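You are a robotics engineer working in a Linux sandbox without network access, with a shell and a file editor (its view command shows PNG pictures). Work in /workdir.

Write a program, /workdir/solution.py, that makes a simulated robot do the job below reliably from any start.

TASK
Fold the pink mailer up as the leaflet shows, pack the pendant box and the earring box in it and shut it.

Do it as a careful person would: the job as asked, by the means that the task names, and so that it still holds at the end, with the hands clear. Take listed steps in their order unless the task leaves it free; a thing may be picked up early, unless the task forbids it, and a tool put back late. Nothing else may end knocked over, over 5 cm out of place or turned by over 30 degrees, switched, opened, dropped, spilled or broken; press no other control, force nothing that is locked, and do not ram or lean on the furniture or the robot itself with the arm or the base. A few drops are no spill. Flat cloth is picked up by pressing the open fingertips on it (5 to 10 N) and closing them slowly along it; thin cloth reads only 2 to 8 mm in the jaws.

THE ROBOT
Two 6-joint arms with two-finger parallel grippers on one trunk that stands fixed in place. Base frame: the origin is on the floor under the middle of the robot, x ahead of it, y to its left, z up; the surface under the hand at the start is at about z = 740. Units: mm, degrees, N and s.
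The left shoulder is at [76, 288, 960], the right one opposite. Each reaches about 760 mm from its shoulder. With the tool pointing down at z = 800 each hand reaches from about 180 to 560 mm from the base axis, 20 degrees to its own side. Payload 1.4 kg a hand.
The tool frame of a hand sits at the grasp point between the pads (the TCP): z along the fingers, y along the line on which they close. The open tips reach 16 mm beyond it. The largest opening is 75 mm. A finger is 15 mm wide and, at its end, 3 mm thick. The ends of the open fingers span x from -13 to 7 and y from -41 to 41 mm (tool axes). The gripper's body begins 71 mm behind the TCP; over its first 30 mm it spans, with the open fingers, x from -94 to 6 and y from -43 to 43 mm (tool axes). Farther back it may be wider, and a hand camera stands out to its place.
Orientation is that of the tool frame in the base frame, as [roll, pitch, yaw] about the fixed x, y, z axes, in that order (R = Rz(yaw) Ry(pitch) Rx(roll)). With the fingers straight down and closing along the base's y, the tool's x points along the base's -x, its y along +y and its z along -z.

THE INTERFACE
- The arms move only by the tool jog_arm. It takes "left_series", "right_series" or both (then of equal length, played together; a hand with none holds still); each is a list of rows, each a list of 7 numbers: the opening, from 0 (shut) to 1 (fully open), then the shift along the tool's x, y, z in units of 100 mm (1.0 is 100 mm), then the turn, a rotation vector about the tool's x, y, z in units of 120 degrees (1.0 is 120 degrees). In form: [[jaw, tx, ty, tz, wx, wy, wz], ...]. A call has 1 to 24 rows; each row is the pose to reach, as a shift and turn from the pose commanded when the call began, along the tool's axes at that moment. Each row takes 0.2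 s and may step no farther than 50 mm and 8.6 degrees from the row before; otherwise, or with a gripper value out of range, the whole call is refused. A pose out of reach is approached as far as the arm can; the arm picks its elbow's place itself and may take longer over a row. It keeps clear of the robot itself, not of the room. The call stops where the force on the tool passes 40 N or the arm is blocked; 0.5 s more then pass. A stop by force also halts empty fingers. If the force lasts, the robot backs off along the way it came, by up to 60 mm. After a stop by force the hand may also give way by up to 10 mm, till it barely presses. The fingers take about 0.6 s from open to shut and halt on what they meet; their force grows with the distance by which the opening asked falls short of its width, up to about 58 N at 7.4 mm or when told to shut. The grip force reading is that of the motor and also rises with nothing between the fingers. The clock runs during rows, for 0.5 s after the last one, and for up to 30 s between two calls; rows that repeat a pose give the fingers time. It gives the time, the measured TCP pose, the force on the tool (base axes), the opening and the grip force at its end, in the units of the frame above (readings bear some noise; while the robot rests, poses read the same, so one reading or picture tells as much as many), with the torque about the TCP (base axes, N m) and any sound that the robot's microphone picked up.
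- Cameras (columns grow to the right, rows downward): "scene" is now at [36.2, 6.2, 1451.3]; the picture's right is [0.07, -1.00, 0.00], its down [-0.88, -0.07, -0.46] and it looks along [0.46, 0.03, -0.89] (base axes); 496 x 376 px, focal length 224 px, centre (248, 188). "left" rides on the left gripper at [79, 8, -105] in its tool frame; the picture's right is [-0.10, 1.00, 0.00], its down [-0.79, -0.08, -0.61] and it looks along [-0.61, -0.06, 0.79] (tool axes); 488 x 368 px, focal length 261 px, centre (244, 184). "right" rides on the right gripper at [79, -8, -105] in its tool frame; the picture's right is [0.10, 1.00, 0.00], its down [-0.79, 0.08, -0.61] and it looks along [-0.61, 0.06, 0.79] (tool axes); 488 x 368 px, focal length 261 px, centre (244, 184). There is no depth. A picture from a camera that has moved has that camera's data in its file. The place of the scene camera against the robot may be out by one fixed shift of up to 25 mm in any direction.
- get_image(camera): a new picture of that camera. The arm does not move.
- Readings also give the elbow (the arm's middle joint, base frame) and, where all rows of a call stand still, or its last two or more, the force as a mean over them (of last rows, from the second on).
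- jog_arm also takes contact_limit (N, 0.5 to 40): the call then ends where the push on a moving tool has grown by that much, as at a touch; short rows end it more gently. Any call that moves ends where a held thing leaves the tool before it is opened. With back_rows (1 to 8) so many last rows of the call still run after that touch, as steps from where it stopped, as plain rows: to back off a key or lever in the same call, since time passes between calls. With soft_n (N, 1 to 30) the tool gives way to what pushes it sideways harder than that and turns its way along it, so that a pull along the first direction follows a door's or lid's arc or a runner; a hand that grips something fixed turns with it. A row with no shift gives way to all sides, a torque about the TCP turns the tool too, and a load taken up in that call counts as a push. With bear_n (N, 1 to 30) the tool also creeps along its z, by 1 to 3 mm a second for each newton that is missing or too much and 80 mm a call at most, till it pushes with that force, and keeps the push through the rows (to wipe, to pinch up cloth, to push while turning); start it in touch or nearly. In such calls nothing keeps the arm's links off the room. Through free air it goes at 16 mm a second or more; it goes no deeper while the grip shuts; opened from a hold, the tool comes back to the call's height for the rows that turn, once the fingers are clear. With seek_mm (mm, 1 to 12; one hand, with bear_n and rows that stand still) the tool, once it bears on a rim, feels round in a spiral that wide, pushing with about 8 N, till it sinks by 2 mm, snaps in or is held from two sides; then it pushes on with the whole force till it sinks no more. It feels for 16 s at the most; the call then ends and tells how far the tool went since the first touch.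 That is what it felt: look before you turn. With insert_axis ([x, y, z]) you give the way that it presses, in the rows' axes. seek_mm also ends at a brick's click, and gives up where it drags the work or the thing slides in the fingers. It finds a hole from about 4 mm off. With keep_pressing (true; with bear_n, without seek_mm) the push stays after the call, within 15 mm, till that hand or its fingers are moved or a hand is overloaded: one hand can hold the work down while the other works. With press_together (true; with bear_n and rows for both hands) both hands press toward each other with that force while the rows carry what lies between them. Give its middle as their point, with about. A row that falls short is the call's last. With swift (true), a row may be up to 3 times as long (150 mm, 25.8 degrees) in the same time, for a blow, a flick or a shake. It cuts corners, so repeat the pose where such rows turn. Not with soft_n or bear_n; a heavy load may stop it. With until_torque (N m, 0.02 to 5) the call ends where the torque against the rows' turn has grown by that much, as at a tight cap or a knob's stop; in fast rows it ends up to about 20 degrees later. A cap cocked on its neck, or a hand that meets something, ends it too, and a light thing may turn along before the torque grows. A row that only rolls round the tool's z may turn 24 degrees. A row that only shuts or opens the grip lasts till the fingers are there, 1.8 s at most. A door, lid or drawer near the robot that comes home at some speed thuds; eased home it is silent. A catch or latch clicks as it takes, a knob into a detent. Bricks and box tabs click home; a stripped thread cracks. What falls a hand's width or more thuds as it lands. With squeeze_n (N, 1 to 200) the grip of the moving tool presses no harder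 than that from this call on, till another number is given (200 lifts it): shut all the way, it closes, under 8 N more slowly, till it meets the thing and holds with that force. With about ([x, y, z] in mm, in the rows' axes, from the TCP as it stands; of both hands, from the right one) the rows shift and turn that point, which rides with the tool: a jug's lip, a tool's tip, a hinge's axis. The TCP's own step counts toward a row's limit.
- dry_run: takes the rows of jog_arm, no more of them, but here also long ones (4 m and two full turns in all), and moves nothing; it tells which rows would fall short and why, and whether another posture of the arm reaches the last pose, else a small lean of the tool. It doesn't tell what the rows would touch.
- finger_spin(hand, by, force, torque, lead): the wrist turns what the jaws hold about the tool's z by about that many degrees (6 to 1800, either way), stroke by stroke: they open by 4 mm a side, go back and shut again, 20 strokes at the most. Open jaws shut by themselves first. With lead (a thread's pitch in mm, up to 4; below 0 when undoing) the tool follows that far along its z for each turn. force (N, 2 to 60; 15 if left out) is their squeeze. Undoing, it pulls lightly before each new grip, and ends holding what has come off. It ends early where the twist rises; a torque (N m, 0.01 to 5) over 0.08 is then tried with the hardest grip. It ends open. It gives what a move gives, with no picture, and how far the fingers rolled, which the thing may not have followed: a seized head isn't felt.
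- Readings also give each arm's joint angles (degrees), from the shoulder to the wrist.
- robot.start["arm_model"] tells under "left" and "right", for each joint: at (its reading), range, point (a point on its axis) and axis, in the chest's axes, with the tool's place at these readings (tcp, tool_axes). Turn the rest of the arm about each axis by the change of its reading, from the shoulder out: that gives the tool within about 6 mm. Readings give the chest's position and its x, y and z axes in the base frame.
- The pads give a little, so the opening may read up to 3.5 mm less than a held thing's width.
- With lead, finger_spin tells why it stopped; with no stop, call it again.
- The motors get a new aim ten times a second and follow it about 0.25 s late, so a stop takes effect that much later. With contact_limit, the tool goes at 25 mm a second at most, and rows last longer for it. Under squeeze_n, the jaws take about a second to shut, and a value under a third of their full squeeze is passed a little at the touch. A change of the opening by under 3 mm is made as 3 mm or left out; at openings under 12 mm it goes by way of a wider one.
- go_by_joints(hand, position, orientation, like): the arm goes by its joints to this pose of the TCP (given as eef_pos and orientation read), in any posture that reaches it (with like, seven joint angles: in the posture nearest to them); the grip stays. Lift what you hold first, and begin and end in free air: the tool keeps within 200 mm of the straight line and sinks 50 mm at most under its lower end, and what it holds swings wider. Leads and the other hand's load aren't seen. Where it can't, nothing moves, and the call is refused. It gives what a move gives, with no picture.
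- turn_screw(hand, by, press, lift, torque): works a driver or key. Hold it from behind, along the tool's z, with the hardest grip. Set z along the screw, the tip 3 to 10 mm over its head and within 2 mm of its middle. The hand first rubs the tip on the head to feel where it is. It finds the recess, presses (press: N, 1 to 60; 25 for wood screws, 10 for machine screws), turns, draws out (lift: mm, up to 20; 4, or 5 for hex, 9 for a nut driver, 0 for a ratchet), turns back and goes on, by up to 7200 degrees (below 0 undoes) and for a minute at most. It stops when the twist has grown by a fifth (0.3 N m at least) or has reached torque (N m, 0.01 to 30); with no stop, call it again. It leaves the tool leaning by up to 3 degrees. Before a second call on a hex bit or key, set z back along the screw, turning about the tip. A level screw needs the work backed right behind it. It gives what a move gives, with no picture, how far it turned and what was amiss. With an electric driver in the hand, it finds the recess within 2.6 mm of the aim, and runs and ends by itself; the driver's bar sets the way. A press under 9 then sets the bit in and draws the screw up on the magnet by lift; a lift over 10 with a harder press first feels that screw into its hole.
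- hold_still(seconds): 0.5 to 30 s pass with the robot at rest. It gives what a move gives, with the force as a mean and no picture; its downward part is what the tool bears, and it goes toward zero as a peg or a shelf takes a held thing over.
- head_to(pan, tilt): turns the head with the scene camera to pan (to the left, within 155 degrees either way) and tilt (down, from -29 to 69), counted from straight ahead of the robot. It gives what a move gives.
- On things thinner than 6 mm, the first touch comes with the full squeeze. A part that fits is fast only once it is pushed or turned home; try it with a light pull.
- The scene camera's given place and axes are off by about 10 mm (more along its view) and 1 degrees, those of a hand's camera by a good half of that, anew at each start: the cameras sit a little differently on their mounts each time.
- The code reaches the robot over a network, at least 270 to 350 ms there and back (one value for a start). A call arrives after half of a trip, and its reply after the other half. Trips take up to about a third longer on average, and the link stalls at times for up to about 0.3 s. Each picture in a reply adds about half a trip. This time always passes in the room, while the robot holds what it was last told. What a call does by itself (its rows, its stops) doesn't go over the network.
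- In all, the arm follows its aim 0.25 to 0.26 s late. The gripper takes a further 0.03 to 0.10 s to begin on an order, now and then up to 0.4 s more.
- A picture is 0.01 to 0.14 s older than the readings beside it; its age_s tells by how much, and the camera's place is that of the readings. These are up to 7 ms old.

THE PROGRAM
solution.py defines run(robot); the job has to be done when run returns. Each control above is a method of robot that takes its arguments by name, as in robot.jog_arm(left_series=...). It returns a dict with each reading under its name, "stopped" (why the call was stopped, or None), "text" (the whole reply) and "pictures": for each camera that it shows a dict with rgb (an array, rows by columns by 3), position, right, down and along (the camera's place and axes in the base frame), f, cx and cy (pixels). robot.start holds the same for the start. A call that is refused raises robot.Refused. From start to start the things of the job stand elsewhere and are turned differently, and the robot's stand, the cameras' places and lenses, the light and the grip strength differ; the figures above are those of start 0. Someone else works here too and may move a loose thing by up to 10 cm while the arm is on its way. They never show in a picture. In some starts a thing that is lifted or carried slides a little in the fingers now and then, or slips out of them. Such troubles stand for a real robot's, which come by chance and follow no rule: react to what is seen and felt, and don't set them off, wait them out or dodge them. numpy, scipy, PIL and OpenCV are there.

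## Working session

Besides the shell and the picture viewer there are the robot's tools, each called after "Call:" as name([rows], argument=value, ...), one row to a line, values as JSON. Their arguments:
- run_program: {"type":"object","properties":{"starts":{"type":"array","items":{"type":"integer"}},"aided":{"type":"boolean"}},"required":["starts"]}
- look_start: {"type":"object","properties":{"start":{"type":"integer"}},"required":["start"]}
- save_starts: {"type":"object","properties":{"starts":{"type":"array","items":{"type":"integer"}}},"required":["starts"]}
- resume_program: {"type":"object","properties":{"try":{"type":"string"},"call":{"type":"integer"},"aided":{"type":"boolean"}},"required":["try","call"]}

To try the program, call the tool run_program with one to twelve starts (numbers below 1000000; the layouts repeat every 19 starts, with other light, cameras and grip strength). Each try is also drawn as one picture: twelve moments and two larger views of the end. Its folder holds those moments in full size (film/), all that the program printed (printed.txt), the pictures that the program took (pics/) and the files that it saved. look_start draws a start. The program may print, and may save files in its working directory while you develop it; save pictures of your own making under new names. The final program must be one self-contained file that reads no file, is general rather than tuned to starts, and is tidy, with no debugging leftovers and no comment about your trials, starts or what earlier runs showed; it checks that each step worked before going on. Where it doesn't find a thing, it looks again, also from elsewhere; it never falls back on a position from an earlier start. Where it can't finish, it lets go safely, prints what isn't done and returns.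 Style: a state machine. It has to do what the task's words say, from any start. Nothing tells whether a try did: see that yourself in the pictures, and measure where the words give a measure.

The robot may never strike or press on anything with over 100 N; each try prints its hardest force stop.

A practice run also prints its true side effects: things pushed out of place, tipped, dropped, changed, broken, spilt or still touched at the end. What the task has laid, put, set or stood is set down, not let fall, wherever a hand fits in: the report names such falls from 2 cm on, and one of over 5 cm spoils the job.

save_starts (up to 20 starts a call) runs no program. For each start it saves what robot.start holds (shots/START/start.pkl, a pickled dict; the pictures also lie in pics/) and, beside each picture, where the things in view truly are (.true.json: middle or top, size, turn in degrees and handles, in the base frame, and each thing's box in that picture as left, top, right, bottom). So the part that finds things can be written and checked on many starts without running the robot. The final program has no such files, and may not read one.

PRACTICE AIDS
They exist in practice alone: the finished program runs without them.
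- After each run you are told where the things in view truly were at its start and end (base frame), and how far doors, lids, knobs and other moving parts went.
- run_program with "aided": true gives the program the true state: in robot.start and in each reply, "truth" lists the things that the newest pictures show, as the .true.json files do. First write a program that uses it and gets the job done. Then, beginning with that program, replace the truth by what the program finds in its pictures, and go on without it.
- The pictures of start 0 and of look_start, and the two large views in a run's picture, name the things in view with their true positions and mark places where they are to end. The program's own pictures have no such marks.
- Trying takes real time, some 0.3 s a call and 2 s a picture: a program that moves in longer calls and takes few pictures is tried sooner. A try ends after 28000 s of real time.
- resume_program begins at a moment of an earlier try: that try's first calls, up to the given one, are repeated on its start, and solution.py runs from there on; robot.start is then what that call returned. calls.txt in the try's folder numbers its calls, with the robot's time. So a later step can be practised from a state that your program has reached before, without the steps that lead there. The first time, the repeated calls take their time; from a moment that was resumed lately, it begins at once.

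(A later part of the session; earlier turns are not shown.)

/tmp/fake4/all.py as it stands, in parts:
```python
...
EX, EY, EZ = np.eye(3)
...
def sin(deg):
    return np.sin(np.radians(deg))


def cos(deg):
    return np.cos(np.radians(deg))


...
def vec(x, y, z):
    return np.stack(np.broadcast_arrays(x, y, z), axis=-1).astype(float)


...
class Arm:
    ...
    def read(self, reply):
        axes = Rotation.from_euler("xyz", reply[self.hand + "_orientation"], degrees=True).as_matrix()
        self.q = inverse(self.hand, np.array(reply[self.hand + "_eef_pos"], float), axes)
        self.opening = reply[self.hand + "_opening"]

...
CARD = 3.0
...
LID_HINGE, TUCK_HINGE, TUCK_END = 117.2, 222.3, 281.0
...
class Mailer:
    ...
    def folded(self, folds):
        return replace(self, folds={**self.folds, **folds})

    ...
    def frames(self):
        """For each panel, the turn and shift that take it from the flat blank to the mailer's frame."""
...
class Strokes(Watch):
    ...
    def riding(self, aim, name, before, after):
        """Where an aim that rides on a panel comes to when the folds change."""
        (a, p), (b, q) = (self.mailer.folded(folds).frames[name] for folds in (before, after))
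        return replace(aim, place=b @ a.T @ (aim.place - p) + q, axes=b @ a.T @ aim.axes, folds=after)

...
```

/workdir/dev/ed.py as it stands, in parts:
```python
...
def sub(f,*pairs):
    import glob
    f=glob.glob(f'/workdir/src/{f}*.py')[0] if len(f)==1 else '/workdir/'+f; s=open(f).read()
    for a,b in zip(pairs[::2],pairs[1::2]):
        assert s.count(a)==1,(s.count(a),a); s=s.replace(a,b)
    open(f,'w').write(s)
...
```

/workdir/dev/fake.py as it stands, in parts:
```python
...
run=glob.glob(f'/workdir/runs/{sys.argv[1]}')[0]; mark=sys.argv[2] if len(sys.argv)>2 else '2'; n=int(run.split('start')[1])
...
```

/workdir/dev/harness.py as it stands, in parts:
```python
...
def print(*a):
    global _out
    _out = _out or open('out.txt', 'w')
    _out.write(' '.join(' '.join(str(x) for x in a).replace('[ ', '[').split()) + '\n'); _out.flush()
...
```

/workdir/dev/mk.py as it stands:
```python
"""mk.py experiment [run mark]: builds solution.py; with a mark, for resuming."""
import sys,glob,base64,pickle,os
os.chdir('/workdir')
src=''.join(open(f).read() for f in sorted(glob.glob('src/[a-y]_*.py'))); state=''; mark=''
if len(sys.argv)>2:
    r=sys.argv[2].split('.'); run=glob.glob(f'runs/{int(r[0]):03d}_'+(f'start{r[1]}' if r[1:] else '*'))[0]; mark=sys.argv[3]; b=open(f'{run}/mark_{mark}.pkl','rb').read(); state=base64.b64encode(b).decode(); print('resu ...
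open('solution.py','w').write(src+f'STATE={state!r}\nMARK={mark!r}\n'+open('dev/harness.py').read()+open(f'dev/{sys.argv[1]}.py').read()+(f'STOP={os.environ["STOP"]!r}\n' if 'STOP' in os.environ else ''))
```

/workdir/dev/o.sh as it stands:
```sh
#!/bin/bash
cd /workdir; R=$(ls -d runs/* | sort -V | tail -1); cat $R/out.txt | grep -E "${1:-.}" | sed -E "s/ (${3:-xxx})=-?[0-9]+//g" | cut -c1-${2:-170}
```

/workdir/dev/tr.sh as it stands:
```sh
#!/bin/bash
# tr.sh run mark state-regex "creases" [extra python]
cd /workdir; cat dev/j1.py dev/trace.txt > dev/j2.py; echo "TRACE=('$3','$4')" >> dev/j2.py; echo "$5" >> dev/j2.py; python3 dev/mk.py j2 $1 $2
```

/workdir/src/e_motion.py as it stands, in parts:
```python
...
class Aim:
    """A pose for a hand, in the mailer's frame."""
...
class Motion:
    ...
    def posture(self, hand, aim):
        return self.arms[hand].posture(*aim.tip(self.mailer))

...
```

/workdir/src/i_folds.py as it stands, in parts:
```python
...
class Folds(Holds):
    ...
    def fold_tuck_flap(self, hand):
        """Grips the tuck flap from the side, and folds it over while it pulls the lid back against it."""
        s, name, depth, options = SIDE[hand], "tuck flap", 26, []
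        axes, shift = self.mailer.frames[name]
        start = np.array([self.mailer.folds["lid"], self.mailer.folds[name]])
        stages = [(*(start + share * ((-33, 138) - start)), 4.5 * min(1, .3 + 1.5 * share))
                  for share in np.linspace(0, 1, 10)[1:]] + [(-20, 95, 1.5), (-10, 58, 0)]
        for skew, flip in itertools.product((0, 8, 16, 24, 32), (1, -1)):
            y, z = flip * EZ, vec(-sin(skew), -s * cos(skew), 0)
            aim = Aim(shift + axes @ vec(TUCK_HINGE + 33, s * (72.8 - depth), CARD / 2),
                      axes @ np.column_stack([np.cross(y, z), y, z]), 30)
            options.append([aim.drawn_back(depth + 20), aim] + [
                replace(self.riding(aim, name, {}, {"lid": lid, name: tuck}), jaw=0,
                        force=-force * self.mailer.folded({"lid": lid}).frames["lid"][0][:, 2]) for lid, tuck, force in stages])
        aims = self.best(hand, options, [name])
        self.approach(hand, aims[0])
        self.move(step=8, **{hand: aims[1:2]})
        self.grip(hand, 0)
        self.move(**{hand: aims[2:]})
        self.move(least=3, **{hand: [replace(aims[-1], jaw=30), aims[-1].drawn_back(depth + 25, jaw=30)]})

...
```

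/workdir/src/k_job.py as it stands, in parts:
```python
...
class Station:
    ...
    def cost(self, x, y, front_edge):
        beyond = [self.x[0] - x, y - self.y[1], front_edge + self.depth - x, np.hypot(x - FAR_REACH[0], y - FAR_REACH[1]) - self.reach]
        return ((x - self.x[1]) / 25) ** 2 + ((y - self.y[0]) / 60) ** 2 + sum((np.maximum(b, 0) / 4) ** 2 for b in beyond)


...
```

View /workdir/runs/111_start13/film.png

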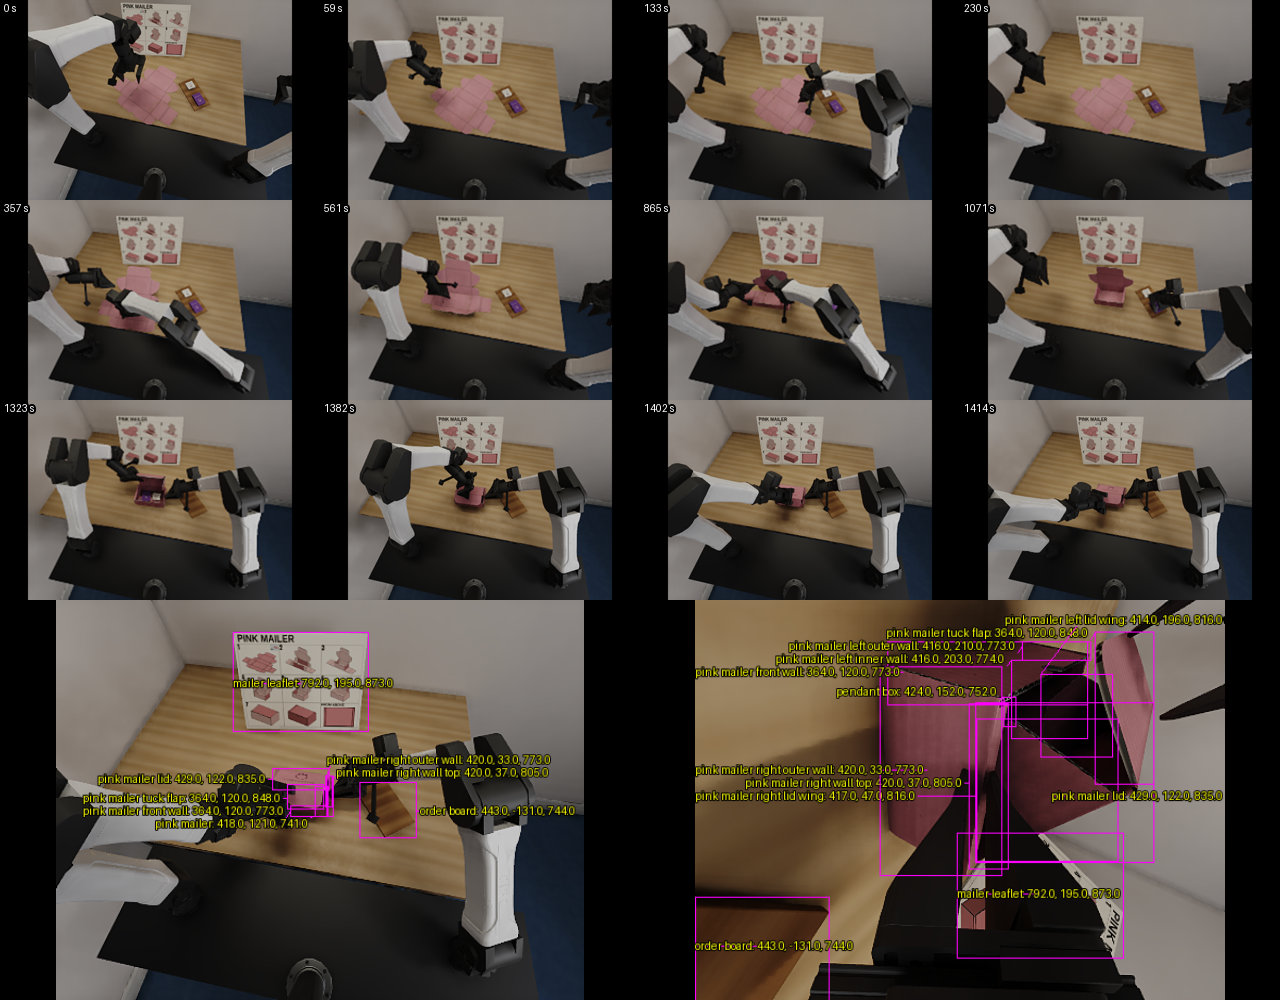

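```bash
cd /workdir && cat dev/pics.py; ls runs/111_start13/pics | tr '\n' ' '; python3 - <<'E'
import glob,cv2,numpy as np
fs=sorted(glob.glob('runs/111_start13/pics/*right.png'))[-12:]
ims=[cv2.resize(cv2.imread(f)[0:250,238:488],(400,400)) for f in fs[1:10]]
cv2.imwrite('v/a.png',np.vstack([np.hstack(ims[i:i+3]) for i in (0,3,6)]))
E
```

```text
"""pics.py run from to [max]: logged pictures with the model's edges"""
exec(open('/workdir/dev/vt.py').read())
r=sys.argv[1].split('.'); run=glob.glob(f'/workdir/runs/{int(r[0]):03d}_'+(f'start{r[1]}' if r[1:] else '*'))[0]
log=[l for l in pickle.load(open(run+'/log.pkl','rb')) if int(sys.argv[2])<=l[0]<=int(sys.argv[3])][:int(sys.argv[4]) if sys.argv[4:] else 6]
ims=[]
for n,cam,p,arms,truth,m in log:
    im=np.ascontiguousarray(decode(p)['rgb'][...,::-1]); im=np.uint8(np.clip(im*1.25,0,255)); cv2.putText(im,f'{n} {cam}',(5,16),0,.55,(0,255,255),1); ims.append(im)
montage(ims,c=min(3,len(ims)),size=(440,332))
609_left.json 609_left.png 612_left.json 612_left.png 614_scene.json 614_scene.png 615_right.json 615_right.png 617_scene.json 617_scene.png 618_right.json 618_right.png 620_scene.json 620_scene.png 621_right.json 621_right.png 623_scene.json 623_scene.png 624_right.json 624_right.png 626_scene.json 626_scene.png 627_right.json 627_right.png 629_scene.json 629_scene.png 630_right.json 630_right.png 632_scene.json 632_scene.png 633_right.json 633_right.png 635_scene.json 635_scene.png 636_right.json 636_right.png 638_scene.json 638_scene.png 639_right.json 639_right.png 641_scene.json 641_scene.png 642_right.json 642_right.png 644_scene.json 644_scene.png 645_right.json 645_right.png 647_scene.json 647_scene.png 648_right.json 648_right.png 
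```

View /workdir/v/a.png

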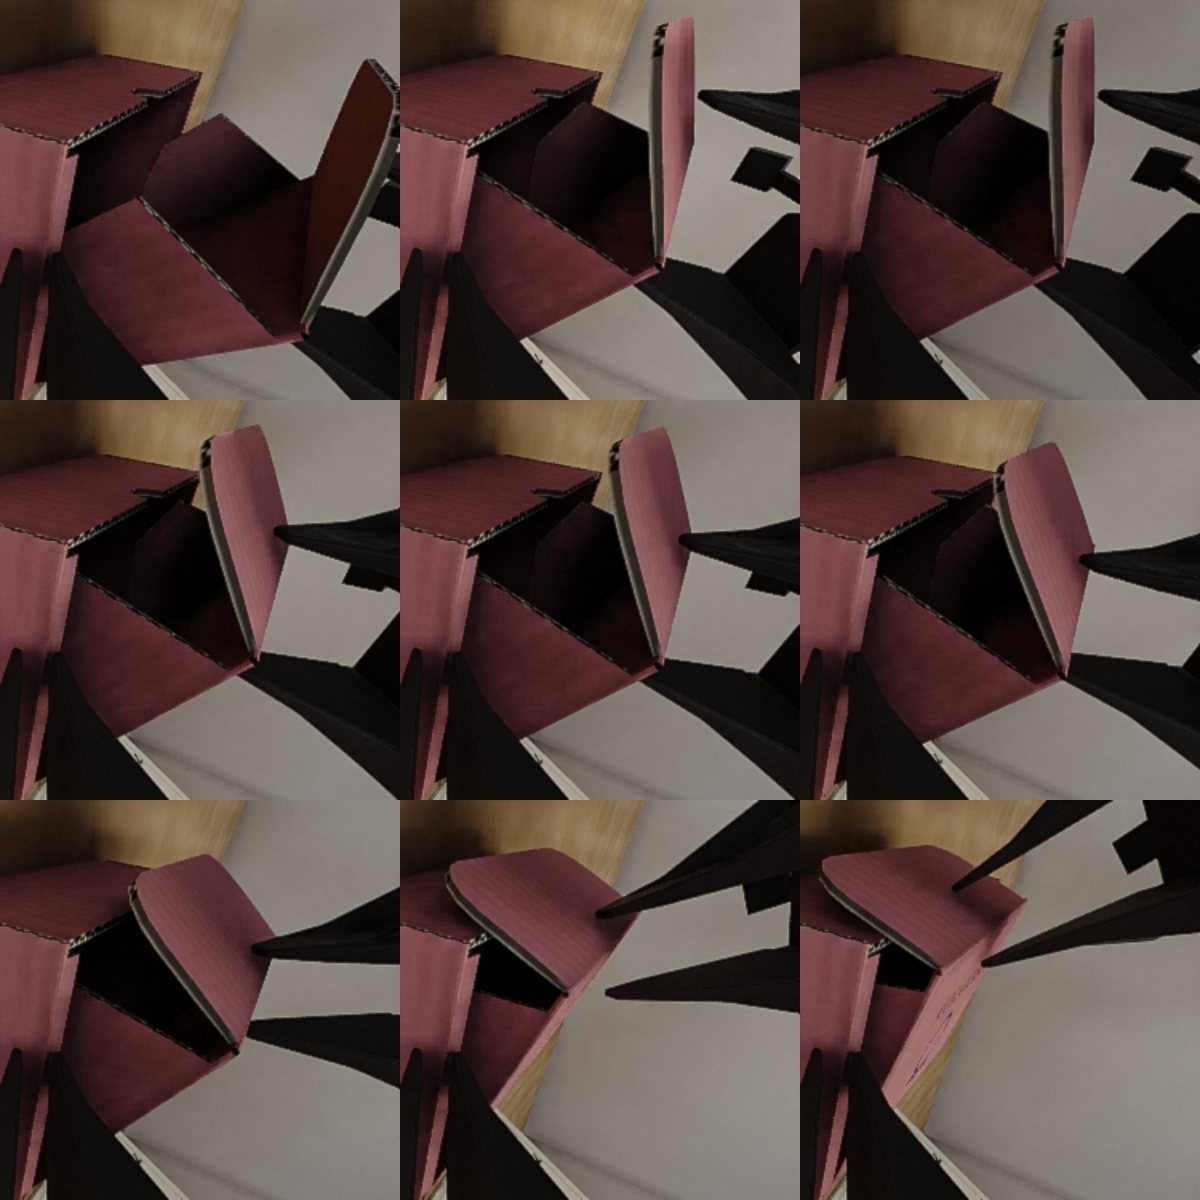

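```bash
cd /workdir && ls runs/110_start13; grep -n "tuck\|wing\|lower" runs/110_start13/out.txt | head -20; grep -h -A3 "fold the tuck" runs/110_start*/out.txt | grep -v "^--" | cut -c1-160; dev/tr.sh 110.13 31 "fold the tuck" "L tf" "CAMS=('scene','left')"
```

```text
calls.txt
film
film.png
log.pkl
mark_1.pkl
mark_10.pkl
mark_11.pkl
mark_12.pkl
mark_13.pkl
mark_14.pkl
mark_15.pkl
mark_16.pkl
mark_17.pkl
mark_18.pkl
mark_19.pkl
mark_2.pkl
mark_20.pkl
mark_21.pkl
mark_22.pkl
mark_23.pkl
mark_24.pkl
mark_25.pkl
mark_26.pkl
mark_27.pkl
mark_28.pkl
mark_29.pkl
mark_3.pkl
mark_30.pkl
mark_31.pkl
mark_32.pkl
mark_33.pkl
mark_34.pkl
mark_35.pkl
mark_36.pkl
mark_37.pkl
mark_38.pkl
mark_39.pkl
mark_4.pkl
mark_40.pkl
mark_5.pkl
mark_6.pkl
mark_7.pkl
mark_8.pkl
mark_9.pkl
out.txt
pics
printed.txt
solution.py
7:3 hook the left lid wing [call 90 t 265 cpu 33]
73:17 open the left lid wing [call 323 t 847 cpu 77]
128:31 fold the tuck flap [call 474 t 1199 cpu 97]
133:32 fold the right lid wing [call 488 t 1235 cpu 99]
139:34 fold the left lid wing [call 519 t 1297 cpu 101]
143:35 lower the lid [call 540 t 1336 cpu 103]
147:36 tuck the flap in [call 550 t 1364 cpu 106]
150:37 tuck the flap in [call 567 t 1406 cpu 108]
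153:38 tuck the flap in [call 583 t 1445 cpu 110]
156:39 tuck the flap in [call 599 t 1482 cpu 111]
161:40 tuck the flap in [call 615 t 1520 cpu 113]
31 fold the tuck flap [call 474 t 1199 cpu 97]
plan r cost [1 2 2 1 0 0 0 2 9 21 34 4 0] lean 90 to -90 cam 0
glance 0.000/3 at [409. 109. 1.] off [-6.4 0.3 -0.2]
grip r 2.1
33 fold the tuck flap [call 508 t 1255 cpu 96]
plan r cost [0 0 0 0 0 0 0 0 2 12 32 0 0] lean 86 to -97 cam -9
grip r 2.1
look 0.000/41 0.000/31 at [412. 113. 3.] off [-2.5 2.8 0. ] L=-10 tf=60 lw=-3
31 fold the tuck flap [call 460 t 1182 cpu 97]
plan r cost [1 2 2 1 0 0 0 3 10 22 35 5 0] lean 90 to -90 cam 0
grip r 2.0
look 0.000/25 0.000/22 at [416. 112. 3.] off [-1.4 -4.4 -0.2] L=-10 tf=60(57) lw=-3
33 fold the tuck flap [call 536 t 1295 cpu 102]
plan r cost [0 0 0 0 0 0 0 0 2 14 35 0 0] lean 86 to -97 cam -10
glance 0.000/3 at [414. 115. 1.] off [-2.6 3.6 -0.1]
grip r 2.1
31 fold the tuck flap [call 486 t 1244 cpu 94]
plan r cost [0 2 2 1 0 0 0 1 7 19 31 3 0] lean 90 to -90 cam 0
glance 0.000/3 at [406. 116. 1.] off [-4.7 5.1 -0.7]
grip r 2.0
31 fold the tuck flap [call 468 t 1200 cpu 100]
plan r cost [1 2 1 1 0 0 0 1 8 17 33 2 0] lean 90 to -90 cam 0
glance 0.079/2 at [413. 111. 3.] off [-2.5 0.1 1.5]
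grip r 2.2
resume 110_start13 call 474
```

Call:
resume_program(try="110_start13", call=474, aided=true)

```text
start 13: the program ran to its end; ended at 1253 s after 53 calls; force stops 0; side effects: mailer left side is still touched; mailer left inner is still touched; picture: runs/112_start13/film.png
truly, at the start (base frame, mm): pink mailer middle [338.0, 166.0, 741.0], turned -113.0 degrees; pendant box middle [403.0, -161.0, 757.0], turned 126.0 degrees; pink mailer inside top [342.0, 164.0, 743.0], turned -113.0 degrees; earring box middle [487.0, -99.0, 757.0], turned 126.0 degrees; pink mailer front wall middle [260.0, 200.0, 741.0], turned to 0.0 degrees (shut 90.0, open 0.0); pink mailer left outer wall middle [386.0, 276.0, 741.0], turned to -0.0 degrees (shut 90.0, open 0.0); pink mailer left front ear middle [304.0, 299.0, 741.0], turned to -0.0 degrees (shut 90.0, open 0.0); pink mailer back wall middle [417.0, 132.0, 741.0], turned to -0.0 degrees (shut 90.0, open 0.0); pink mailer left wall top middle [400.0, 308.0, 741.0], turned to 0.0 degrees (shut 90.0, open 0.0); pink mailer left back ear middle [459.0, 232.0, 741.0], turned to 0.0 degrees (shut 90.0, open 0.0); pink mailer right front ear middle [218.0, 100.0, 741.0], turned to -0.0 degrees (shut 90.0, open 0.0); pink mailer right outer wall middle [291.0, 56.0, 741.0], turned to -0.0 degrees (shut 90.0, open 0.0); pink mailer left inner wall middle [414.0, 339.0, 741.0], turned to 0.0 degrees (shut 90.0, open 0.0); pink mailer right back ear middle [372.0, 33.0, 741.0], turned to 0.0 degrees (shut 90.0, open 0.0); pink mailer right wall top middle [277.0, 24.0, 741.0], turned to 0.0 degrees (shut 90.0, open 0.0); pink mailer lid middle [494.0, 98.0, 741.0], turned to -0.0 degrees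 (shut 90.0, open 0.0)
truly, at the end (base frame, mm): pink mailer middle [416.0, 118.0, 742.0], turned -87.0 degrees; pendant box middle [421.0, 149.0, 752.0], turned 94.0 degrees; pink mailer inside top [420.0, 118.0, 743.0], turned -87.0 degrees; earring box middle [427.0, 86.0, 752.0], turned 92.0 degrees; pink mailer left wall top middle [411.0, 203.0, 805.0], turned to 82.5 degrees (shut 90.0, open 0.0); pink mailer left front ear middle [381.0, 202.0, 772.0], turned to 89.5 degrees (shut 90.0, open 0.0); pink mailer left inner wall middle [411.0, 200.0, 774.0], turned to 97.9 degrees (shut 90.0, open 0.0); pink mailer left outer wall middle [411.0, 207.0, 773.0], turned to 89.7 degrees (shut 90.0, open 0.0); pink mailer right lid wing middle [483.0, 22.0, 857.0], turned to -1.4 degrees (shut 90.0, open 0.0); pink mailer front wall middle [361.0, 115.0, 773.0], turned to 89.5 degrees (shut 90.0, open 0.0); pink mailer left lid wing middle [472.0, 222.0, 857.0], turned to -2.4 degrees (shut 90.0, open 0.0); pink mailer tuck flap middle [462.0, 121.0, 926.0], turned to 57.8 degrees (shut 90.0, open 0.0); pink mailer back wall middle [470.0, 121.0, 773.0], turned to 89.5 degrees (shut 90.0, open 0.0); pink mailer right wall top middle [420.0, 33.0, 805.0], turned to 80.2 degrees (shut 90.0, open 0.0); pink mailer lid middle [477.0, 122.0, 857.0], turned to -6.9 degrees (shut 90.0, open 0.0); pink mailer right inner wall middle [420.0, 37.0, 775.0], turned to 99.1 degrees (shut 90.0, open 0.0)
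truly, parts that move: pink mailer front wall turns from 90 (shut) to 0 (open) degrees: 0 at the start, 0 to 89.5 on the way, 89.5 at the end; pink mailer left outer wall turns from 90 (shut) to 0 (open) degrees: -0 at the start, -0 to 90.4 on the way, 89.7 at the end; pink mailer left front ear turns from 90 (shut) to 0 (open) degrees: -0 at the start, -0 to 167.7 on the way, 89.5 at the end; pink mailer back wall turns from 90 (shut) to 0 (open) degrees: -0 at the start, -0.1 to 150.5 on the way, 89.5 at the end; pink mailer left wall top turns from 90 (shut) to 0 (open) degrees: 0 at the start, -0.1 to 98.9 on the way, 82.5 at the end; pink mailer left back ear turns from 90 (shut) to 0 (open) degrees: 0 at the start, -31.3 to 165 on the way, 89.5 at the end; pink mailer right front ear turns from 90 (shut) to 0 (open) degrees: -0 at the start, -0 to 162.9 on the way, 89.5 at the end; pink mailer right outer wall turns from 90 (shut) to 0 (open) degrees: -0 at the start, -0.7 to 90.4 on the way, 89.6 at the end
```

```bash
cd /workdir && dev/o.sh . 200; sed -n 128,165p runs/110_start13/out.txt | cut -c1-170; cat src/b_arm.py | sed -n 1,60p
```

```text
31 fold the tuck flap [call 474 t 1199 cpu 1]
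plan r cost [1 2 2 1 0 0 0 2 9 21 34 4 0] lean 90 to -90 cam 0
glance 0.000/3 at [409. 109. 1.] off [-6.6 0.2 -0.1]
~ 480 r tip [61. -93. 201.] aim [63. -93. 203.] jaw 30 m [6. 0. -0.] L=-0 tf=0
~ 485 r tip [62. -46. 202.] aim [63. -47. 203.] jaw 30 m [6. 0. -0.] L=-0 tf=0
grip r 2.1
~ 488 r tip [63. -46. 202.] aim [63. -47. 203.] jaw 2 m [6. 0. -0.] L=-0 tf=-2
~ 491 r tip [61. -48. 202.] aim [62. -47. 202.] jaw 2 m [6. 0. -0.] L=-2 tf=10
~ 494 r tip [60. -48. 200.] aim [61. -47. 199.] jaw 2 m [7. 0. 0.] L=-3 tf=24
~ 497 r tip [59. -48. 196.] aim [61. -47. 195.] jaw 2 m [7. 0. 0.] L=-5 tf=40
~ 500 r tip [61. -48. 190.] aim [61. -47. 189.] jaw 2 m [7. 0. 0.] L=-9 tf=56
~ 503 r tip [63. -48. 184.] aim [62. -47. 182.] jaw 2 m [7. 0. 0.] L=-11 tf=71
~ 506 r tip [65. -48. 176.] aim [65. -47. 173.] jaw 2 m [7. 0. 0.] L=-13 tf=87
~ 509 r tip [70. -48. 168.] aim [68. -47. 164.] jaw 2 m [7. -0. 0.] L=-16 tf=102
~ 512 r tip [75. -48. 158.] aim [73. -47. 154.] jaw 2 m [7. 0. 0.] L=-19 tf=117
~ 515 r tip [82. -48. 148.] aim [79. -47. 144.] jaw 2 m [7. 0. 0.] L=-22 tf=133
~ 518 r tip [60. -48. 173.] aim [58. -47. 172.] jaw 2 m [7. 0. -0.] L=-14 tf=92
~ 521 r tip [48. -46. 190.] aim [48. -47. 190.] jaw 2 m [7. 0. -0.] L=-7 tf=57
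~ 524 r tip [48. -46. 191.] aim [48. -47. 190.] jaw 30 m [7. 0. -0.] L=-7 tf=58
~ 527 r tip [48. -97. 191.] aim [48. -98. 190.] jaw 30 m [7. 0. -0.] L=-7 tf=58
STOPPED
END cpu 1 wall 50 calls 527
31 fold the tuck flap [call 474 t 1199 cpu 97]
plan r cost [1 2 2 1 0 0 0 2 9 21 34 4 0] lean 90 to -90 cam 0
glance 0.000/3 at [409. 109. 1.] off [-6.4 0.3 -0.2]
grip r 2.1
look 0.000/40 0.000/30 at [412. 108. 2.] off [-3.4 -0.6 0.3] L=-8 tf=58 lw=-3
32 fold the right lid wing [call 488 t 1235 cpu 99]
plan r cost [0 0 0 0 0 0 0 1 17 25] lean 78 to -105 cam -105
grip r 6.0
look 0.000/32 0.000/44 at [412. 108. 2.] off [-3.8 -1.1 0.2] L=-9 tf=60(56) lw=-3 rw=102(97)
33 hold the right rim [call 509 t 1276 cpu 101]
plan r cost [3] lean 58 to -90 cam 180
34 fold the left lid wing [call 519 t 1297 cpu 101]
plan l cost [0 0 0 0 0 0 0 2 4 8] lean 38 to 105 cam -75
grip l 6.9
look 0.001/41 0.000/42 at [416. 110. 1.] off [-0.4 -0.5 0. ] L=-5 tf=54 lw=97 rw=100(96)
35 lower the lid [call 540 t 1336 cpu 103]
plan l cost [0 0 0 0 0] lean 24 to 100 cam -179
lag 0.4
look 0.000/31 0.000/31 at [414. 110. 1.] off [-2.7 -1.3 0.7] L=43 tf=53 lw=96 rw=100(96)
36 tuck the flap in [call 550 t 1364 cpu 106]
plan l cost [0 0 0 0 0 0 0 1] lean 36 to 91 cam 89
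look 0.000/25 0.000/27 at [416. 111. -1.] off [-2.7 -0.6 -0.1] L=48 tf=68 lw=96 rw=100(96)
37 tuck the flap in [call 567 t 1406 cpu 108]
plan l cost [0 0 0 0 0 0 0 1] lean 36 to 91 cam 89
look 0.000/29 0.000/27 at [418. 112. -1.] off [-2.4 -0.2 0.2] L=49 tf=68(65) lw=96 rw=100(96)
38 tuck the flap in [call 583 t 1445 cpu 110]
plan l cost [0 0 0 0 0 0 0 1] lean 36 to 91 cam 89
look 0.001/28 0.007/33 at [418. 112. -5.] off [-5.4 0.7 -1.7] L=49 tf=74(65) lw=92(96) rw=100(96)
39 tuck the flap in [call 599 t 1482 cpu 111]
hold off right rim [7. -3.4 0.4]
plan l cost [0 0 0 0 0 0 0 1] lean 36 to 91 cam 89
glance 0.047/25 at [420. 111. -4.] off [-3.1 -0.3 -0.8]
look 0.000/29 0.000/27 at [423. 111. -4.] off [-2.4 -0.9 0.2] L=49 tf=68(65) lw=92(96) rw=100(96)
40 tuck the flap in [call 615 t 1520 cpu 113]
STOPPED
END cpu 113 wall 993 calls 615
# ---------------------------------------------------------------- the arms

JOINT_LOW = np.array([-148.0, -88, 22, -88, 2, -118])
JOINT_HIGH = np.array([173.0, 118, 175, 80, 178, 118])
UPPER_ARM, FOREARM, ELBOW_BEND, WRIST_LINK = 264.0, 252.24, 13.755, 73.95
WRIST = np.array([-44.0, 0, -166.3])             # wrist centre in the tool frame
TIP = np.array([-2.0, 0, 16])                    # midway between the fingertips, in the tool frame
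OPEN = 75.0
STIFFNESS = np.radians([80, 80, 80, 10, 10, 10])  # N m per degree of lag
PLAY = np.array([.15, .42, .35, .28, .25, .28])  # lag that friction leaves in each joint
FLEX = np.array([.07, .07, .07, .8, .8, .8])     # degrees per N m that the motors do not read
LINK_MASS = np.array([1.3, .9, .45, .4, .55])
ROOM_SIDE = 660.0                                # the arms keep within this of the robot's middle
PIVOT = np.array([400.0, 0, TABLE])
ERROR_SIZES = np.repeat([2, 2, 6, .6, 12, 1.2, .5], [3, 3, 3, 3, 3, 3, 2])  # usual sizes of an arm's errors


class Chain:
    """Nominal forward kinematics of an arm, for one posture or an array of them."""

    def __init__(self, hand, q):
        s = SIDE[hand]
        q = np.moveaxis(np.asarray(q, float), -1, 0)
        out = heading(-s * q[0])
        across = np.cross(EZ, out)

        def link(angle):
            return out * sin(angle)[..., None] + EZ * cos(angle)[..., None]

        self.root = np.array([60, 300.0 * s, 960]) + 0 * out
        self.shoulder = self.root + 20 * out
        self.elbow = self.shoulder + UPPER_ARM * link(q[1])
        self.knuckle = self.elbow + FOREARM * link(q[1] + q[2] - ELBOW_BEND)
        last = link(q[1] + q[2] + q[3])
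        self.wrist = self.knuckle + WRIST_LINK * last
        self.swing = np.cross(last, across)
        swing, roll = (s * (q[4] - 90))[..., None], (-s * q[5])[..., None]
        y, z = across * cos(swing) - last * sin(swing), last * cos(swing) + across * sin(swing)
        self.axes = np.stack([y * sin(roll) - self.swing * cos(roll), y * cos(roll) + self.swing * sin(roll), z], -1)
        self.tcp = self.wrist - self.axes @ WRIST
        self.joint_axes = np.stack([-s * EZ + 0 * out, across, across, across, s * self.swing, -s * z], -2)
        self.joint_places = np.stack([self.root, self.shoulder, self.elbow, self.knuckle, self.wrist, self.wrist], -2)

    def torques(self, point, force):
        """Joint torques with which `point` pushes with `force`."""
        lever = (point[..., None, :] - self.joint_places) / 1000
        return dot(np.cross(self.joint_axes, lever), np.asarray(force, float)[..., None, :])

    def weight(self):
        """Joint torques that the arm's own weight exerts."""
        z = self.axes[..., 2]
        centres = [(self.shoulder + self.elbow) / 2, (self.elbow + self.knuckle) / 2, (self.knuckle + self.wrist) / 2,
                   self.wrist + 30 * z, self.wrist + 90 * z + 10 * self.axes[..., 0]]
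        return sum(self.torques(c, -9.81 * m * EZ) * (np.arange(6) <= k + 1)
                   for k, (c, m) in enumerate(zip(centres, LINK_MASS)))


def inverse(hand, tcp, axes):
    """Nominal joint angles for TCP poses. Out of reach, the elbow comes out below its range."""
    s = SIDE[hand]
```

```bash
cd /workdir && cat dev/ed.py; cat dev/fk.sh; python3 - <<'E'
exec(open('dev/ed.py').read())
sub('i', "share * ((-33, 138) - start)", "share * ((-42, 166) - start)",
 "np.linspace(0, 1, 10)[1:]] + [(-20, 95, 1.5), (-10, 58, 0)]", "np.linspace(0, 1, 11)[1:]] + [(-26, 120, 1.5), (-13, 80, 0)]",
 "TUCK_HINGE + 33, s * (72.8 - depth)", "TUCK_HINGE + 43, s * (72.8 - depth)")
E
dev/tr.sh 110.13 31 "fold the tuck" "L tf" "CAMS=('scene','left')"
```

```text
"""helper for edits"""
def sub(f,*pairs):
    import glob
    f=glob.glob(f'/workdir/src/{f}*.py')[0] if len(f)==1 else '/workdir/'+f; s=open(f).read()
    for a,b in zip(pairs[::2],pairs[1::2]):
        assert s.count(a)==1,(s.count(a),a); s=s.replace(a,b)
    open(f,'w').write(s)
def between(f,start,end,new):
    import glob
    f=glob.glob(f'/workdir/src/{f}*.py')[0] if len(f)==1 else '/workdir/'+f; s=open(f).read()
    a=s.index(start); b=s.index(end,a+1) if end else len(s); open(f,'w').write(s[:a]+new+s[b:])
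timeout 560 python3 dev/fake.py "$@" | grep -v "^lag\|^press\|pin at" | cut -c1-130 | awk '/^plan/{m=0; for(i=4;i<=NF;i++){if($i=="lean")break; v=$i; gsub(/[\[\]]/,"",v); if(v+0>m)m=v+0}; printf " {%s %d}", $2, m; next} {printf "\n%s", $0}'
resume 110_start13 call 474
```

Call:
resume_program(try="110_start13", call=474, aided=true)

```text
start 13: the program ran to its end; ended at 1199 s after 1 calls; force stops 0; side effects: mailer left side is still touched; mailer left inner is still touched; picture: runs/113_start13/film.png
truly, at the start (base frame, mm): pink mailer middle [338.0, 166.0, 741.0], turned -113.0 degrees; pendant box middle [403.0, -161.0, 757.0], turned 126.0 degrees; pink mailer inside top [342.0, 164.0, 743.0], turned -113.0 degrees; earring box middle [487.0, -99.0, 757.0], turned 126.0 degrees; pink mailer front wall middle [260.0, 200.0, 741.0], turned to 0.0 degrees (shut 90.0, open 0.0); pink mailer left outer wall middle [386.0, 276.0, 741.0], turned to -0.0 degrees (shut 90.0, open 0.0); pink mailer left front ear middle [304.0, 299.0, 741.0], turned to -0.0 degrees (shut 90.0, open 0.0); pink mailer back wall middle [417.0, 132.0, 741.0], turned to -0.0 degrees (shut 90.0, open 0.0); pink mailer left wall top middle [400.0, 308.0, 741.0], turned to 0.0 degrees (shut 90.0, open 0.0); pink mailer left back ear middle [459.0, 232.0, 741.0], turned to 0.0 degrees (shut 90.0, open 0.0); pink mailer right front ear middle [218.0, 100.0, 741.0], turned to -0.0 degrees (shut 90.0, open 0.0); pink mailer right outer wall middle [291.0, 56.0, 741.0], turned to -0.0 degrees (shut 90.0, open 0.0); pink mailer left inner wall middle [414.0, 339.0, 741.0], turned to 0.0 degrees (shut 90.0, open 0.0); pink mailer right back ear middle [372.0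, 33.0, 741.0], turned to 0.0 degrees (shut 90.0, open 0.0); pink mailer right wall top middle [277.0, 24.0, 741.0], turned to 0.0 degrees (shut 90.0, open 0.0); pink mailer lid middle [494.0, 98.0, 741.0], turned to -0.0 degrees (shut 90.0, open 0.0)
truly, at the end (base frame, mm): pink mailer middle [415.0, 118.0, 742.0], turned -87.0 degrees; pendant box middle [421.0, 149.0, 752.0], turned 94.0 degrees; pink mailer inside top [419.0, 118.0, 743.0], turned -87.0 degrees; earring box middle [427.0, 86.0, 752.0], turned 92.0 degrees; pink mailer left wall top middle [410.0, 203.0, 805.0], turned to 82.7 degrees (shut 90.0, open 0.0); pink mailer left front ear middle [380.0, 202.0, 772.0], turned to 89.5 degrees (shut 90.0, open 0.0); pink mailer left inner wall middle [411.0, 200.0, 774.0], turned to 97.7 degrees (shut 90.0, open 0.0); pink mailer left outer wall middle [410.0, 207.0, 773.0], turned to 89.7 degrees (shut 90.0, open 0.0); pink mailer front wall middle [360.0, 115.0, 773.0], turned to 89.4 degrees (shut 90.0, open 0.0); pink mailer left lid wing middle [466.0, 221.0, 857.0], turned to -2.4 degrees (shut 90.0, open 0.0); pink mailer back wall middle [469.0, 121.0, 773.0], turned to 89.4 degrees (shut 90.0, open 0.0); pink mailer lid middle [470.0, 121.0, 857.0], turned to -0.2 degrees (shut 90.0, open 0.0); pink mailer right inner wall middle [419.0, 37.0, 775.0], turned to 99.1 degrees (shut 90.0, open 0.0); pink mailer right wall top middle [419.0, 33.0, 805.0], turned to 80.2 degrees (shut 90.0, open 0.0); pink mailer tuck flap middle [471.0, 121.0, 937.0], turned to 0.2 degrees (shut 90.0, open 0.0); pink mailer right lid wing middle [475.0, 21.0, 857.0], turned to 0.0 degrees (shut 90.0, open 0.0)
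truly, parts that move: pink mailer front wall turns from 90 (shut) to 0 (open) degrees: 0 at the start, 0 to 89.4 on the way, 89.4 at the end; pink mailer left outer wall turns from 90 (shut) to 0 (open) degrees: -0 at the start, -0 to 89.7 on the way, 89.7 at the end; pink mailer left front ear turns from 90 (shut) to 0 (open) degrees: -0 at the start, -0 to 89.5 on the way, 89.5 at the end; pink mailer back wall turns from 90 (shut) to 0 (open) degrees: -0 at the start, -0 to 89.4 on the way, 89.4 at the end; pink mailer left wall top turns from 90 (shut) to 0 (open) degrees: 0 at the start, 0 to 82.7 on the way, 82.7 at the end; pink mailer left back ear turns from 90 (shut) to 0 (open) degrees: 0 at the start, 0 to 0 on the way, 0 at the end; pink mailer right front ear turns from 90 (shut) to 0 (open) degrees: -0 at the start, -0 to -0 on the way, -0 at the end; pink mailer right outer wall turns from 90 (shut) to 0 (open) degrees: -0 at the start, -0 to -0 on the way, -0 at the end
```

```bash
cd /workdir && dev/o.sh . 200
```

```text
31 fold the tuck flap [call 474 t 1199 cpu 0]
plan r cost [ 1 2 2 1 1 0 0 3 12 24 47 999 999 999] lean 90 to -90 cam 0
!! ['perform', 'fold_tuck_flap', 'best', 'accept', 'accept']
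Could not fold the tuck flap: the right hand has no room for its stroke.
relocate 0.004/37 at [413. 110. 2.] off [-2.6 0.9 0.5]
STOPPED
END cpu 0 wall 1 calls 475
```

```bash
cd /workdir && cat dev/fake.py | head -60; grep -n "def launch" -A32 dev/harness.py 2>/dev/null || ls dev
```

```text
"""fake.py run [mark]: plans the whole job from a mark with a robot that follows perfectly."""
import sys,pickle,glob,os,types,numpy as np
run=glob.glob(f'/workdir/runs/{sys.argv[1]}')[0]; mark=sys.argv[2] if len(sys.argv)>2 else '2'; n=int(run.split('start')[1])
src=''.join(open(f).read() for f in sorted(glob.glob('/workdir/src/[a-y]_*.py')))+open('/workdir/dev/harness.py').read()+open('/workdir/dev/j1.py').read()
src=src.replace('        return sum(terms)','        self.terms = terms; return sum(terms)')
os.makedirs(f'/tmp/fake{n}',exist_ok=True); os.chdir(f'/tmp/fake{n}'); open('all.py','w').write(src)
m=types.ModuleType('sol'); sys.modules['sol']=m; exec(compile(src,'all.py','exec'),m.__dict__); globals().update({k:v for k,v in m.__dict__.items() if not k.startswith('__') and k not in ('run','print')})
m.print=lambda *a: print(' '.join(' '.join(str(x) for x in a).replace('[ ','[').split()),flush=True); m.save_mark=lambda *a:None
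if len(sys.argv)>3: m.STOP=sys.argv[3]
m.TROUBLES=0; m.STOP=sys.argv[3] if len(sys.argv)>3 else ''; WHY=float(os.environ.get('WHY',60))
class Fake:
    class Refused(Exception): pass
    def __init__(s): s.start=pickle.load(open(f'/workdir/shots/{n%19}/start.pkl','rb')); s.t=0; s.width=0
    def jog_arm(s,**k):
        s.t+=max(len(v) for n,v in k.items() if 'series' in n)*.2+.8; r=dict(s.start,time=s.t,stopped=None,text='')
        for h,a in s.job.arms.items():
            c=Chain(h,a.target); r[h+'_eef_pos']=c.tcp; r[h+'_orientation']=Rotation.from_matrix(c.axes).as_euler('xyz',degrees=True); r[h+'_opening']=a.jaw
        return r
class F(D):
    def look(s,hand,unsure):
        s.swing(hand,s.viewpoint(hand,[u for u in unsure if 'top' not in u],np.diag(doubts({**dict.fromkeys(unsure,8),'place':8,'yaw':2.5})**2),[]),s.arms[hand].jaw)
    def best(s,hand,options,touched=(),others=None,bias=0):
        s.ctx=(touched,others); 
        try: return super().best(hand,options,touched,others,bias)
        finally: s.ctx=None
    def accept(s,hand,costs,aims):
        if getattr(s,'ctx',None) and max(costs)>WHY:
            for k,(c,a) in enumerate(zip(costs,aims)):
                if c>WHY:
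                    q=s.posture(hand,a)[None]; s.cost(hand,q,a.jaw,np.array([a.force],float),s.mailer.folded(a.folds),*s.ctx)
                    print('     aim',k,'joint/table/things/other/body/fingers/cmd/lead',np.array(s.terms)[:,0].round().astype(int),'q',q[0].round().astype(int))
        super().accept(hand,costs,aims)
    def glance(s,hand): pass
    def seat_tabs(s,*a): s.clicks+=2; super().seat_tabs(*a)
    def relocate(s): pass
    def check_cargo(s): pass
    def view(s,*a): return None
    def pick_out(s,*a): return True
    def where(s,hand,point=(0,0,0)):
        tip,axes=s.arms[hand].tip(); return s.mailer.local(tip+axes@point)
    def grip(s,hand,jaw,squeeze=200):
        o=Job.grip(s,hand,jaw,squeeze); return o if jaw else 66 if squeeze==7 else 9
    def course(s,goal):
        c=super().course(goal); print('   course to',brief(replace(goal,folds={})),'gap %.0f from %.0f'%(min(map(s.gap,c)),s.gap(s.mailer))); return c
f=Fake(); p=Proxy(f,0); job=restore(F,p,pickle.load(open(f'{run}/mark_{mark}.pkl','rb'))); p.job=f.job=job; job.calibrated=True; job.troubles=0; job.attempts.clear(); p.truth={}
try: job.run()
except SystemError: print('STOPPED')
print('end calls',p.n,'t',round(f.t),'cpu',round(time.process_time()))
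54:def launch(robot, cls, body):
55-    d = pickle.loads(base64.b64decode(STATE)) if STATE else None
56-    if d and 'pictures' not in robot.start or d and not all(h in robot.start['pictures'] for h in SIDE): robot.start['pictures'] = d['_start']
57-    p = Proxy(robot, 0); job = restore(cls, p, d) if d else cls(p); p.job = job; t = time.process_time(); w = time.time()
58-    try: body(job)
59-    except Exception:
60-        print(traceback.format_exc()[-700:] if 'SystemError' not in traceback.format_exc() else 'STOPPED')
61-    finally: print(f'END cpu {time.process_time() - t:.0f} wall {time.time() - w:.0f} calls {p.n}'); pickle.dump(p.log, open('log.pkl', 'wb'))
```

```bash
cd /workdir && cat > dev/at.py <<'E'
"""exec with RUN, MARK set: gives `job` restored on a perfect robot"""
import sys
sys.argv=['x',RUN,str(MARK)]
exec(open('/workdir/dev/fake.py').read().split('try: job.run()')[0])
E
cat > /tmp/t1.py <<'E'
RUN,MARK='110_start13',31
exec(open('/workdir/dev/at.py').read())
self=job; hand='right'; s=-1; name='tuck flap'; depth=26
axes, shift = self.mailer.frames[name]
np.set_printoptions(linewidth=200,suppress=True)
for flip in (1,-1):
  for skew in (-24,-12,0,12,24):
    y, z = flip * EZ, vec(-sin(skew), -s * cos(skew), 0)
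    aim = Aim(shift + axes @ vec(TUCK_HINGE + 43, s * (72.8 - depth), CARD / 2), axes @ np.column_stack([np.cross(y, z), y, z]), 30)
    out=[]
    for lid,tuck in ((0,0),(-15,60),(-25,100),(-33,138),(-42,166),(-55,166)):
        a=self.riding(aim,name,{}, {"lid": lid, name: tuck}); q=self.posture(hand,a)[None]
        f=-4.5*self.mailer.folded({"lid": lid}).frames["lid"][0][:, 2]
        c=self.cost(hand,q,30,np.array([f]),self.mailer.folded(a.folds),[name])
        out.append(f"{c[0]:.0f}"+(str(q[0].round().astype(int))+str(np.array(self.terms)[:,0].round().astype(int)) if tuck in(0,) or lid==-42 else ''))
    print(flip,skew,*out)
E
python3 /tmp/t1.py
```

```text
1 -24 487[  25   65   95 -123   31   43][443   0   0   0  44   0   0   0] 760 1109 273 334[ 22  74  48  57  11 144][302   0   1   0   9  22   0   0] 298
1 -12 155[  25   52  104 -100   23   26][138   0   0   0  17   0   0   0] 203 74 123 546[  23   61   92  -35   10 -157][500   0   3   0  12  31   0   0] 267
1 0 2[ 25  39 106 -60  21  -1][0 0 0 0 2 0 0 0] 0 4 47 152[  25   67  101  -82   21 -125][92  3  9  0  9 39  0  0] 73
1 12 0[ 27  33  97 -17  25 -27][0 0 0 0 0 0 0 0] 0 1 99 264[  28   72  103 -101   34 -116][144  31  35   0  10  44   0   0] 187
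1 24 0[ 29  34  84  13  33 -41][0 0 0 0 0 0 0 0] 0 0 176 443[  33   77  103 -111   50 -112][262  80  45   0  10  46   0   0] 312
-1 -24 471[  29   80   83 -122   33 -142][423   2   8   0  39   1   0   0] 631 1415 1152 618[ 23 103 -21  93  11 -31][577   0   5   0  10  26   0   0] 1769
-1 -12 529[  27   68   97 -106   25 -156][490   0   0   0  39   0   0   0] 720 117 67 28[ 22  67  64 -11  10  21][ 8  0  0  0 12  9  0  0] 35
-1 0 986[  25   53  106  -73   21 -181][977   0   0   0   9   0   0   0] 225 49 49 19[ 22  67  82 -64  18  55][0 0 0 0 9 9 0 0] 19
-1 12 410[ 25  42 104 -31  23 151][409   0   0   0   1   0   0   0] 62 52 67 54[ 23  69  90 -87  29  66][25  0  0  0 10 19  0  0] 37
-1 24 178[ 25  38  95   2  30 134][178   0   0   0   0   0   0   0] 14 10 110 186[  25   72   96 -101   42   71][146   0   5   0   8  27   0   0] 106
```

```bash
cd /workdir && sed -i "s/self=job; hand='right'; s=-1/self=job; hand='left'; s=1; self.arms['right'].q=PARK/" /tmp/t1.py && python3 /tmp/t1.py; sed -i "s/hand='left'; s=1; self.arms\['right'\].q=PARK/hand='right'; s=-1/; s/for skew in (-24,-12,0,12,24)/for skew in (-6,-3,0,3,6)/; s/((0,0),(-15,60),(-25,100),(-33,138),(-42,166),(-55,166))/((0,0),(-20,40),(-35,80),(-50,120),(-50,160),(-60,160),(-70,166))/; s/for flip in (1,-1)/for flip in (1,)/" /tmp/t1.py; python3 /tmp/t1.py
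```

```text
1 -24 1256[  -2   84   81 -160   27  -94][1176   42    0    0   38    1    0    0] 1132 1340 2070 1418[ -2 114 -35 160  26 -91][1381    0   16    0    3    0   18    0] 1899
1 -12 1361[  -4   79   82 -166   15  -83][1322    0    0    0   39    1    0    0] 1570 1637 1662 1230[ -4 106 -14 152  16 -96][1171    0    4    0   25   30    0    0] 1862
1 0 881[ -6  71  65 139   6  -4][871   0   0   0   9   1   0   0] 1104 1285 1615 1762[  -6  107   -3  171    6 -128][1696    0    5    0   10   51    0    0] 1969
1 12 6[-7 47 86 70 15 69][4 0 0 0 1 1 0 0] 23 60 195 437[  -7   76   90 -121   12  103][404   0   0   0  10  23   0   0] 208
1 24 0[-6 40 88 64 26 79][0 0 0 0 0 0 0 0] 0 7 223 466[  -6   75  100 -122   24   94][423   2   0   0   8  33   0   0] 263
-1 -24 1292[  -6   71   87 -163   27   97][1250    0    0    0   43    0    0    0] 1794 1444 1032 839[ -6  96  13 135  29  84][799   0   0   0  10  31   0   0] 1296
-1 -12 1363[  -7   66   85 -167   16  108][1346    0    0    0   16    0    0    0] 1517 1061 704 524[ -7  81  49 117  18  80][475   0   0   0  12  37   0   0] 831
-1 0 1097[ -6  61  66 149   6 176][1095    0    0    0    2    0    0    0] 843 709 698 817[ -6  84  58 133   6  52][765   0   0   0   9  43   0   0] 864
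-1 12 8[  -5   36   83   72   14 -100][8 0 0 0 0 0 0 0] 3 4 319 685[  -5   78  106 -132   13  -85][589  41   0   0  10  45   0   0] 449
-1 24 1[ -2  32  83  66  26 -89][1 0 0 0 0 0 0 0] 0 0 380 768[  -1   80  113 -133   28  -93][601 110   0   0  10  47   0   0] 537
1 -6 18[ 25  46 106 -82  21  13][11  0  0  0  6  0  0  0] 15 16 28 95 65 61
1 -3 4[ 25  42 107 -71  21   6][0 0 0 0 4 0 0 0] 2 1 16 80 64 62
1 0 2[ 25  39 106 -60  21  -1][0 0 0 0 2 0 0 0] 1 0 10 73 70 71
1 3 1[ 25  37 105 -49  21  -9][0 0 0 0 1 0 0 0] 0 0 6 88 80 81
1 6 0[ 26  35 103 -37  22 -15][0 0 0 0 0 0 0 0] 0 0 4 110 91 90
```

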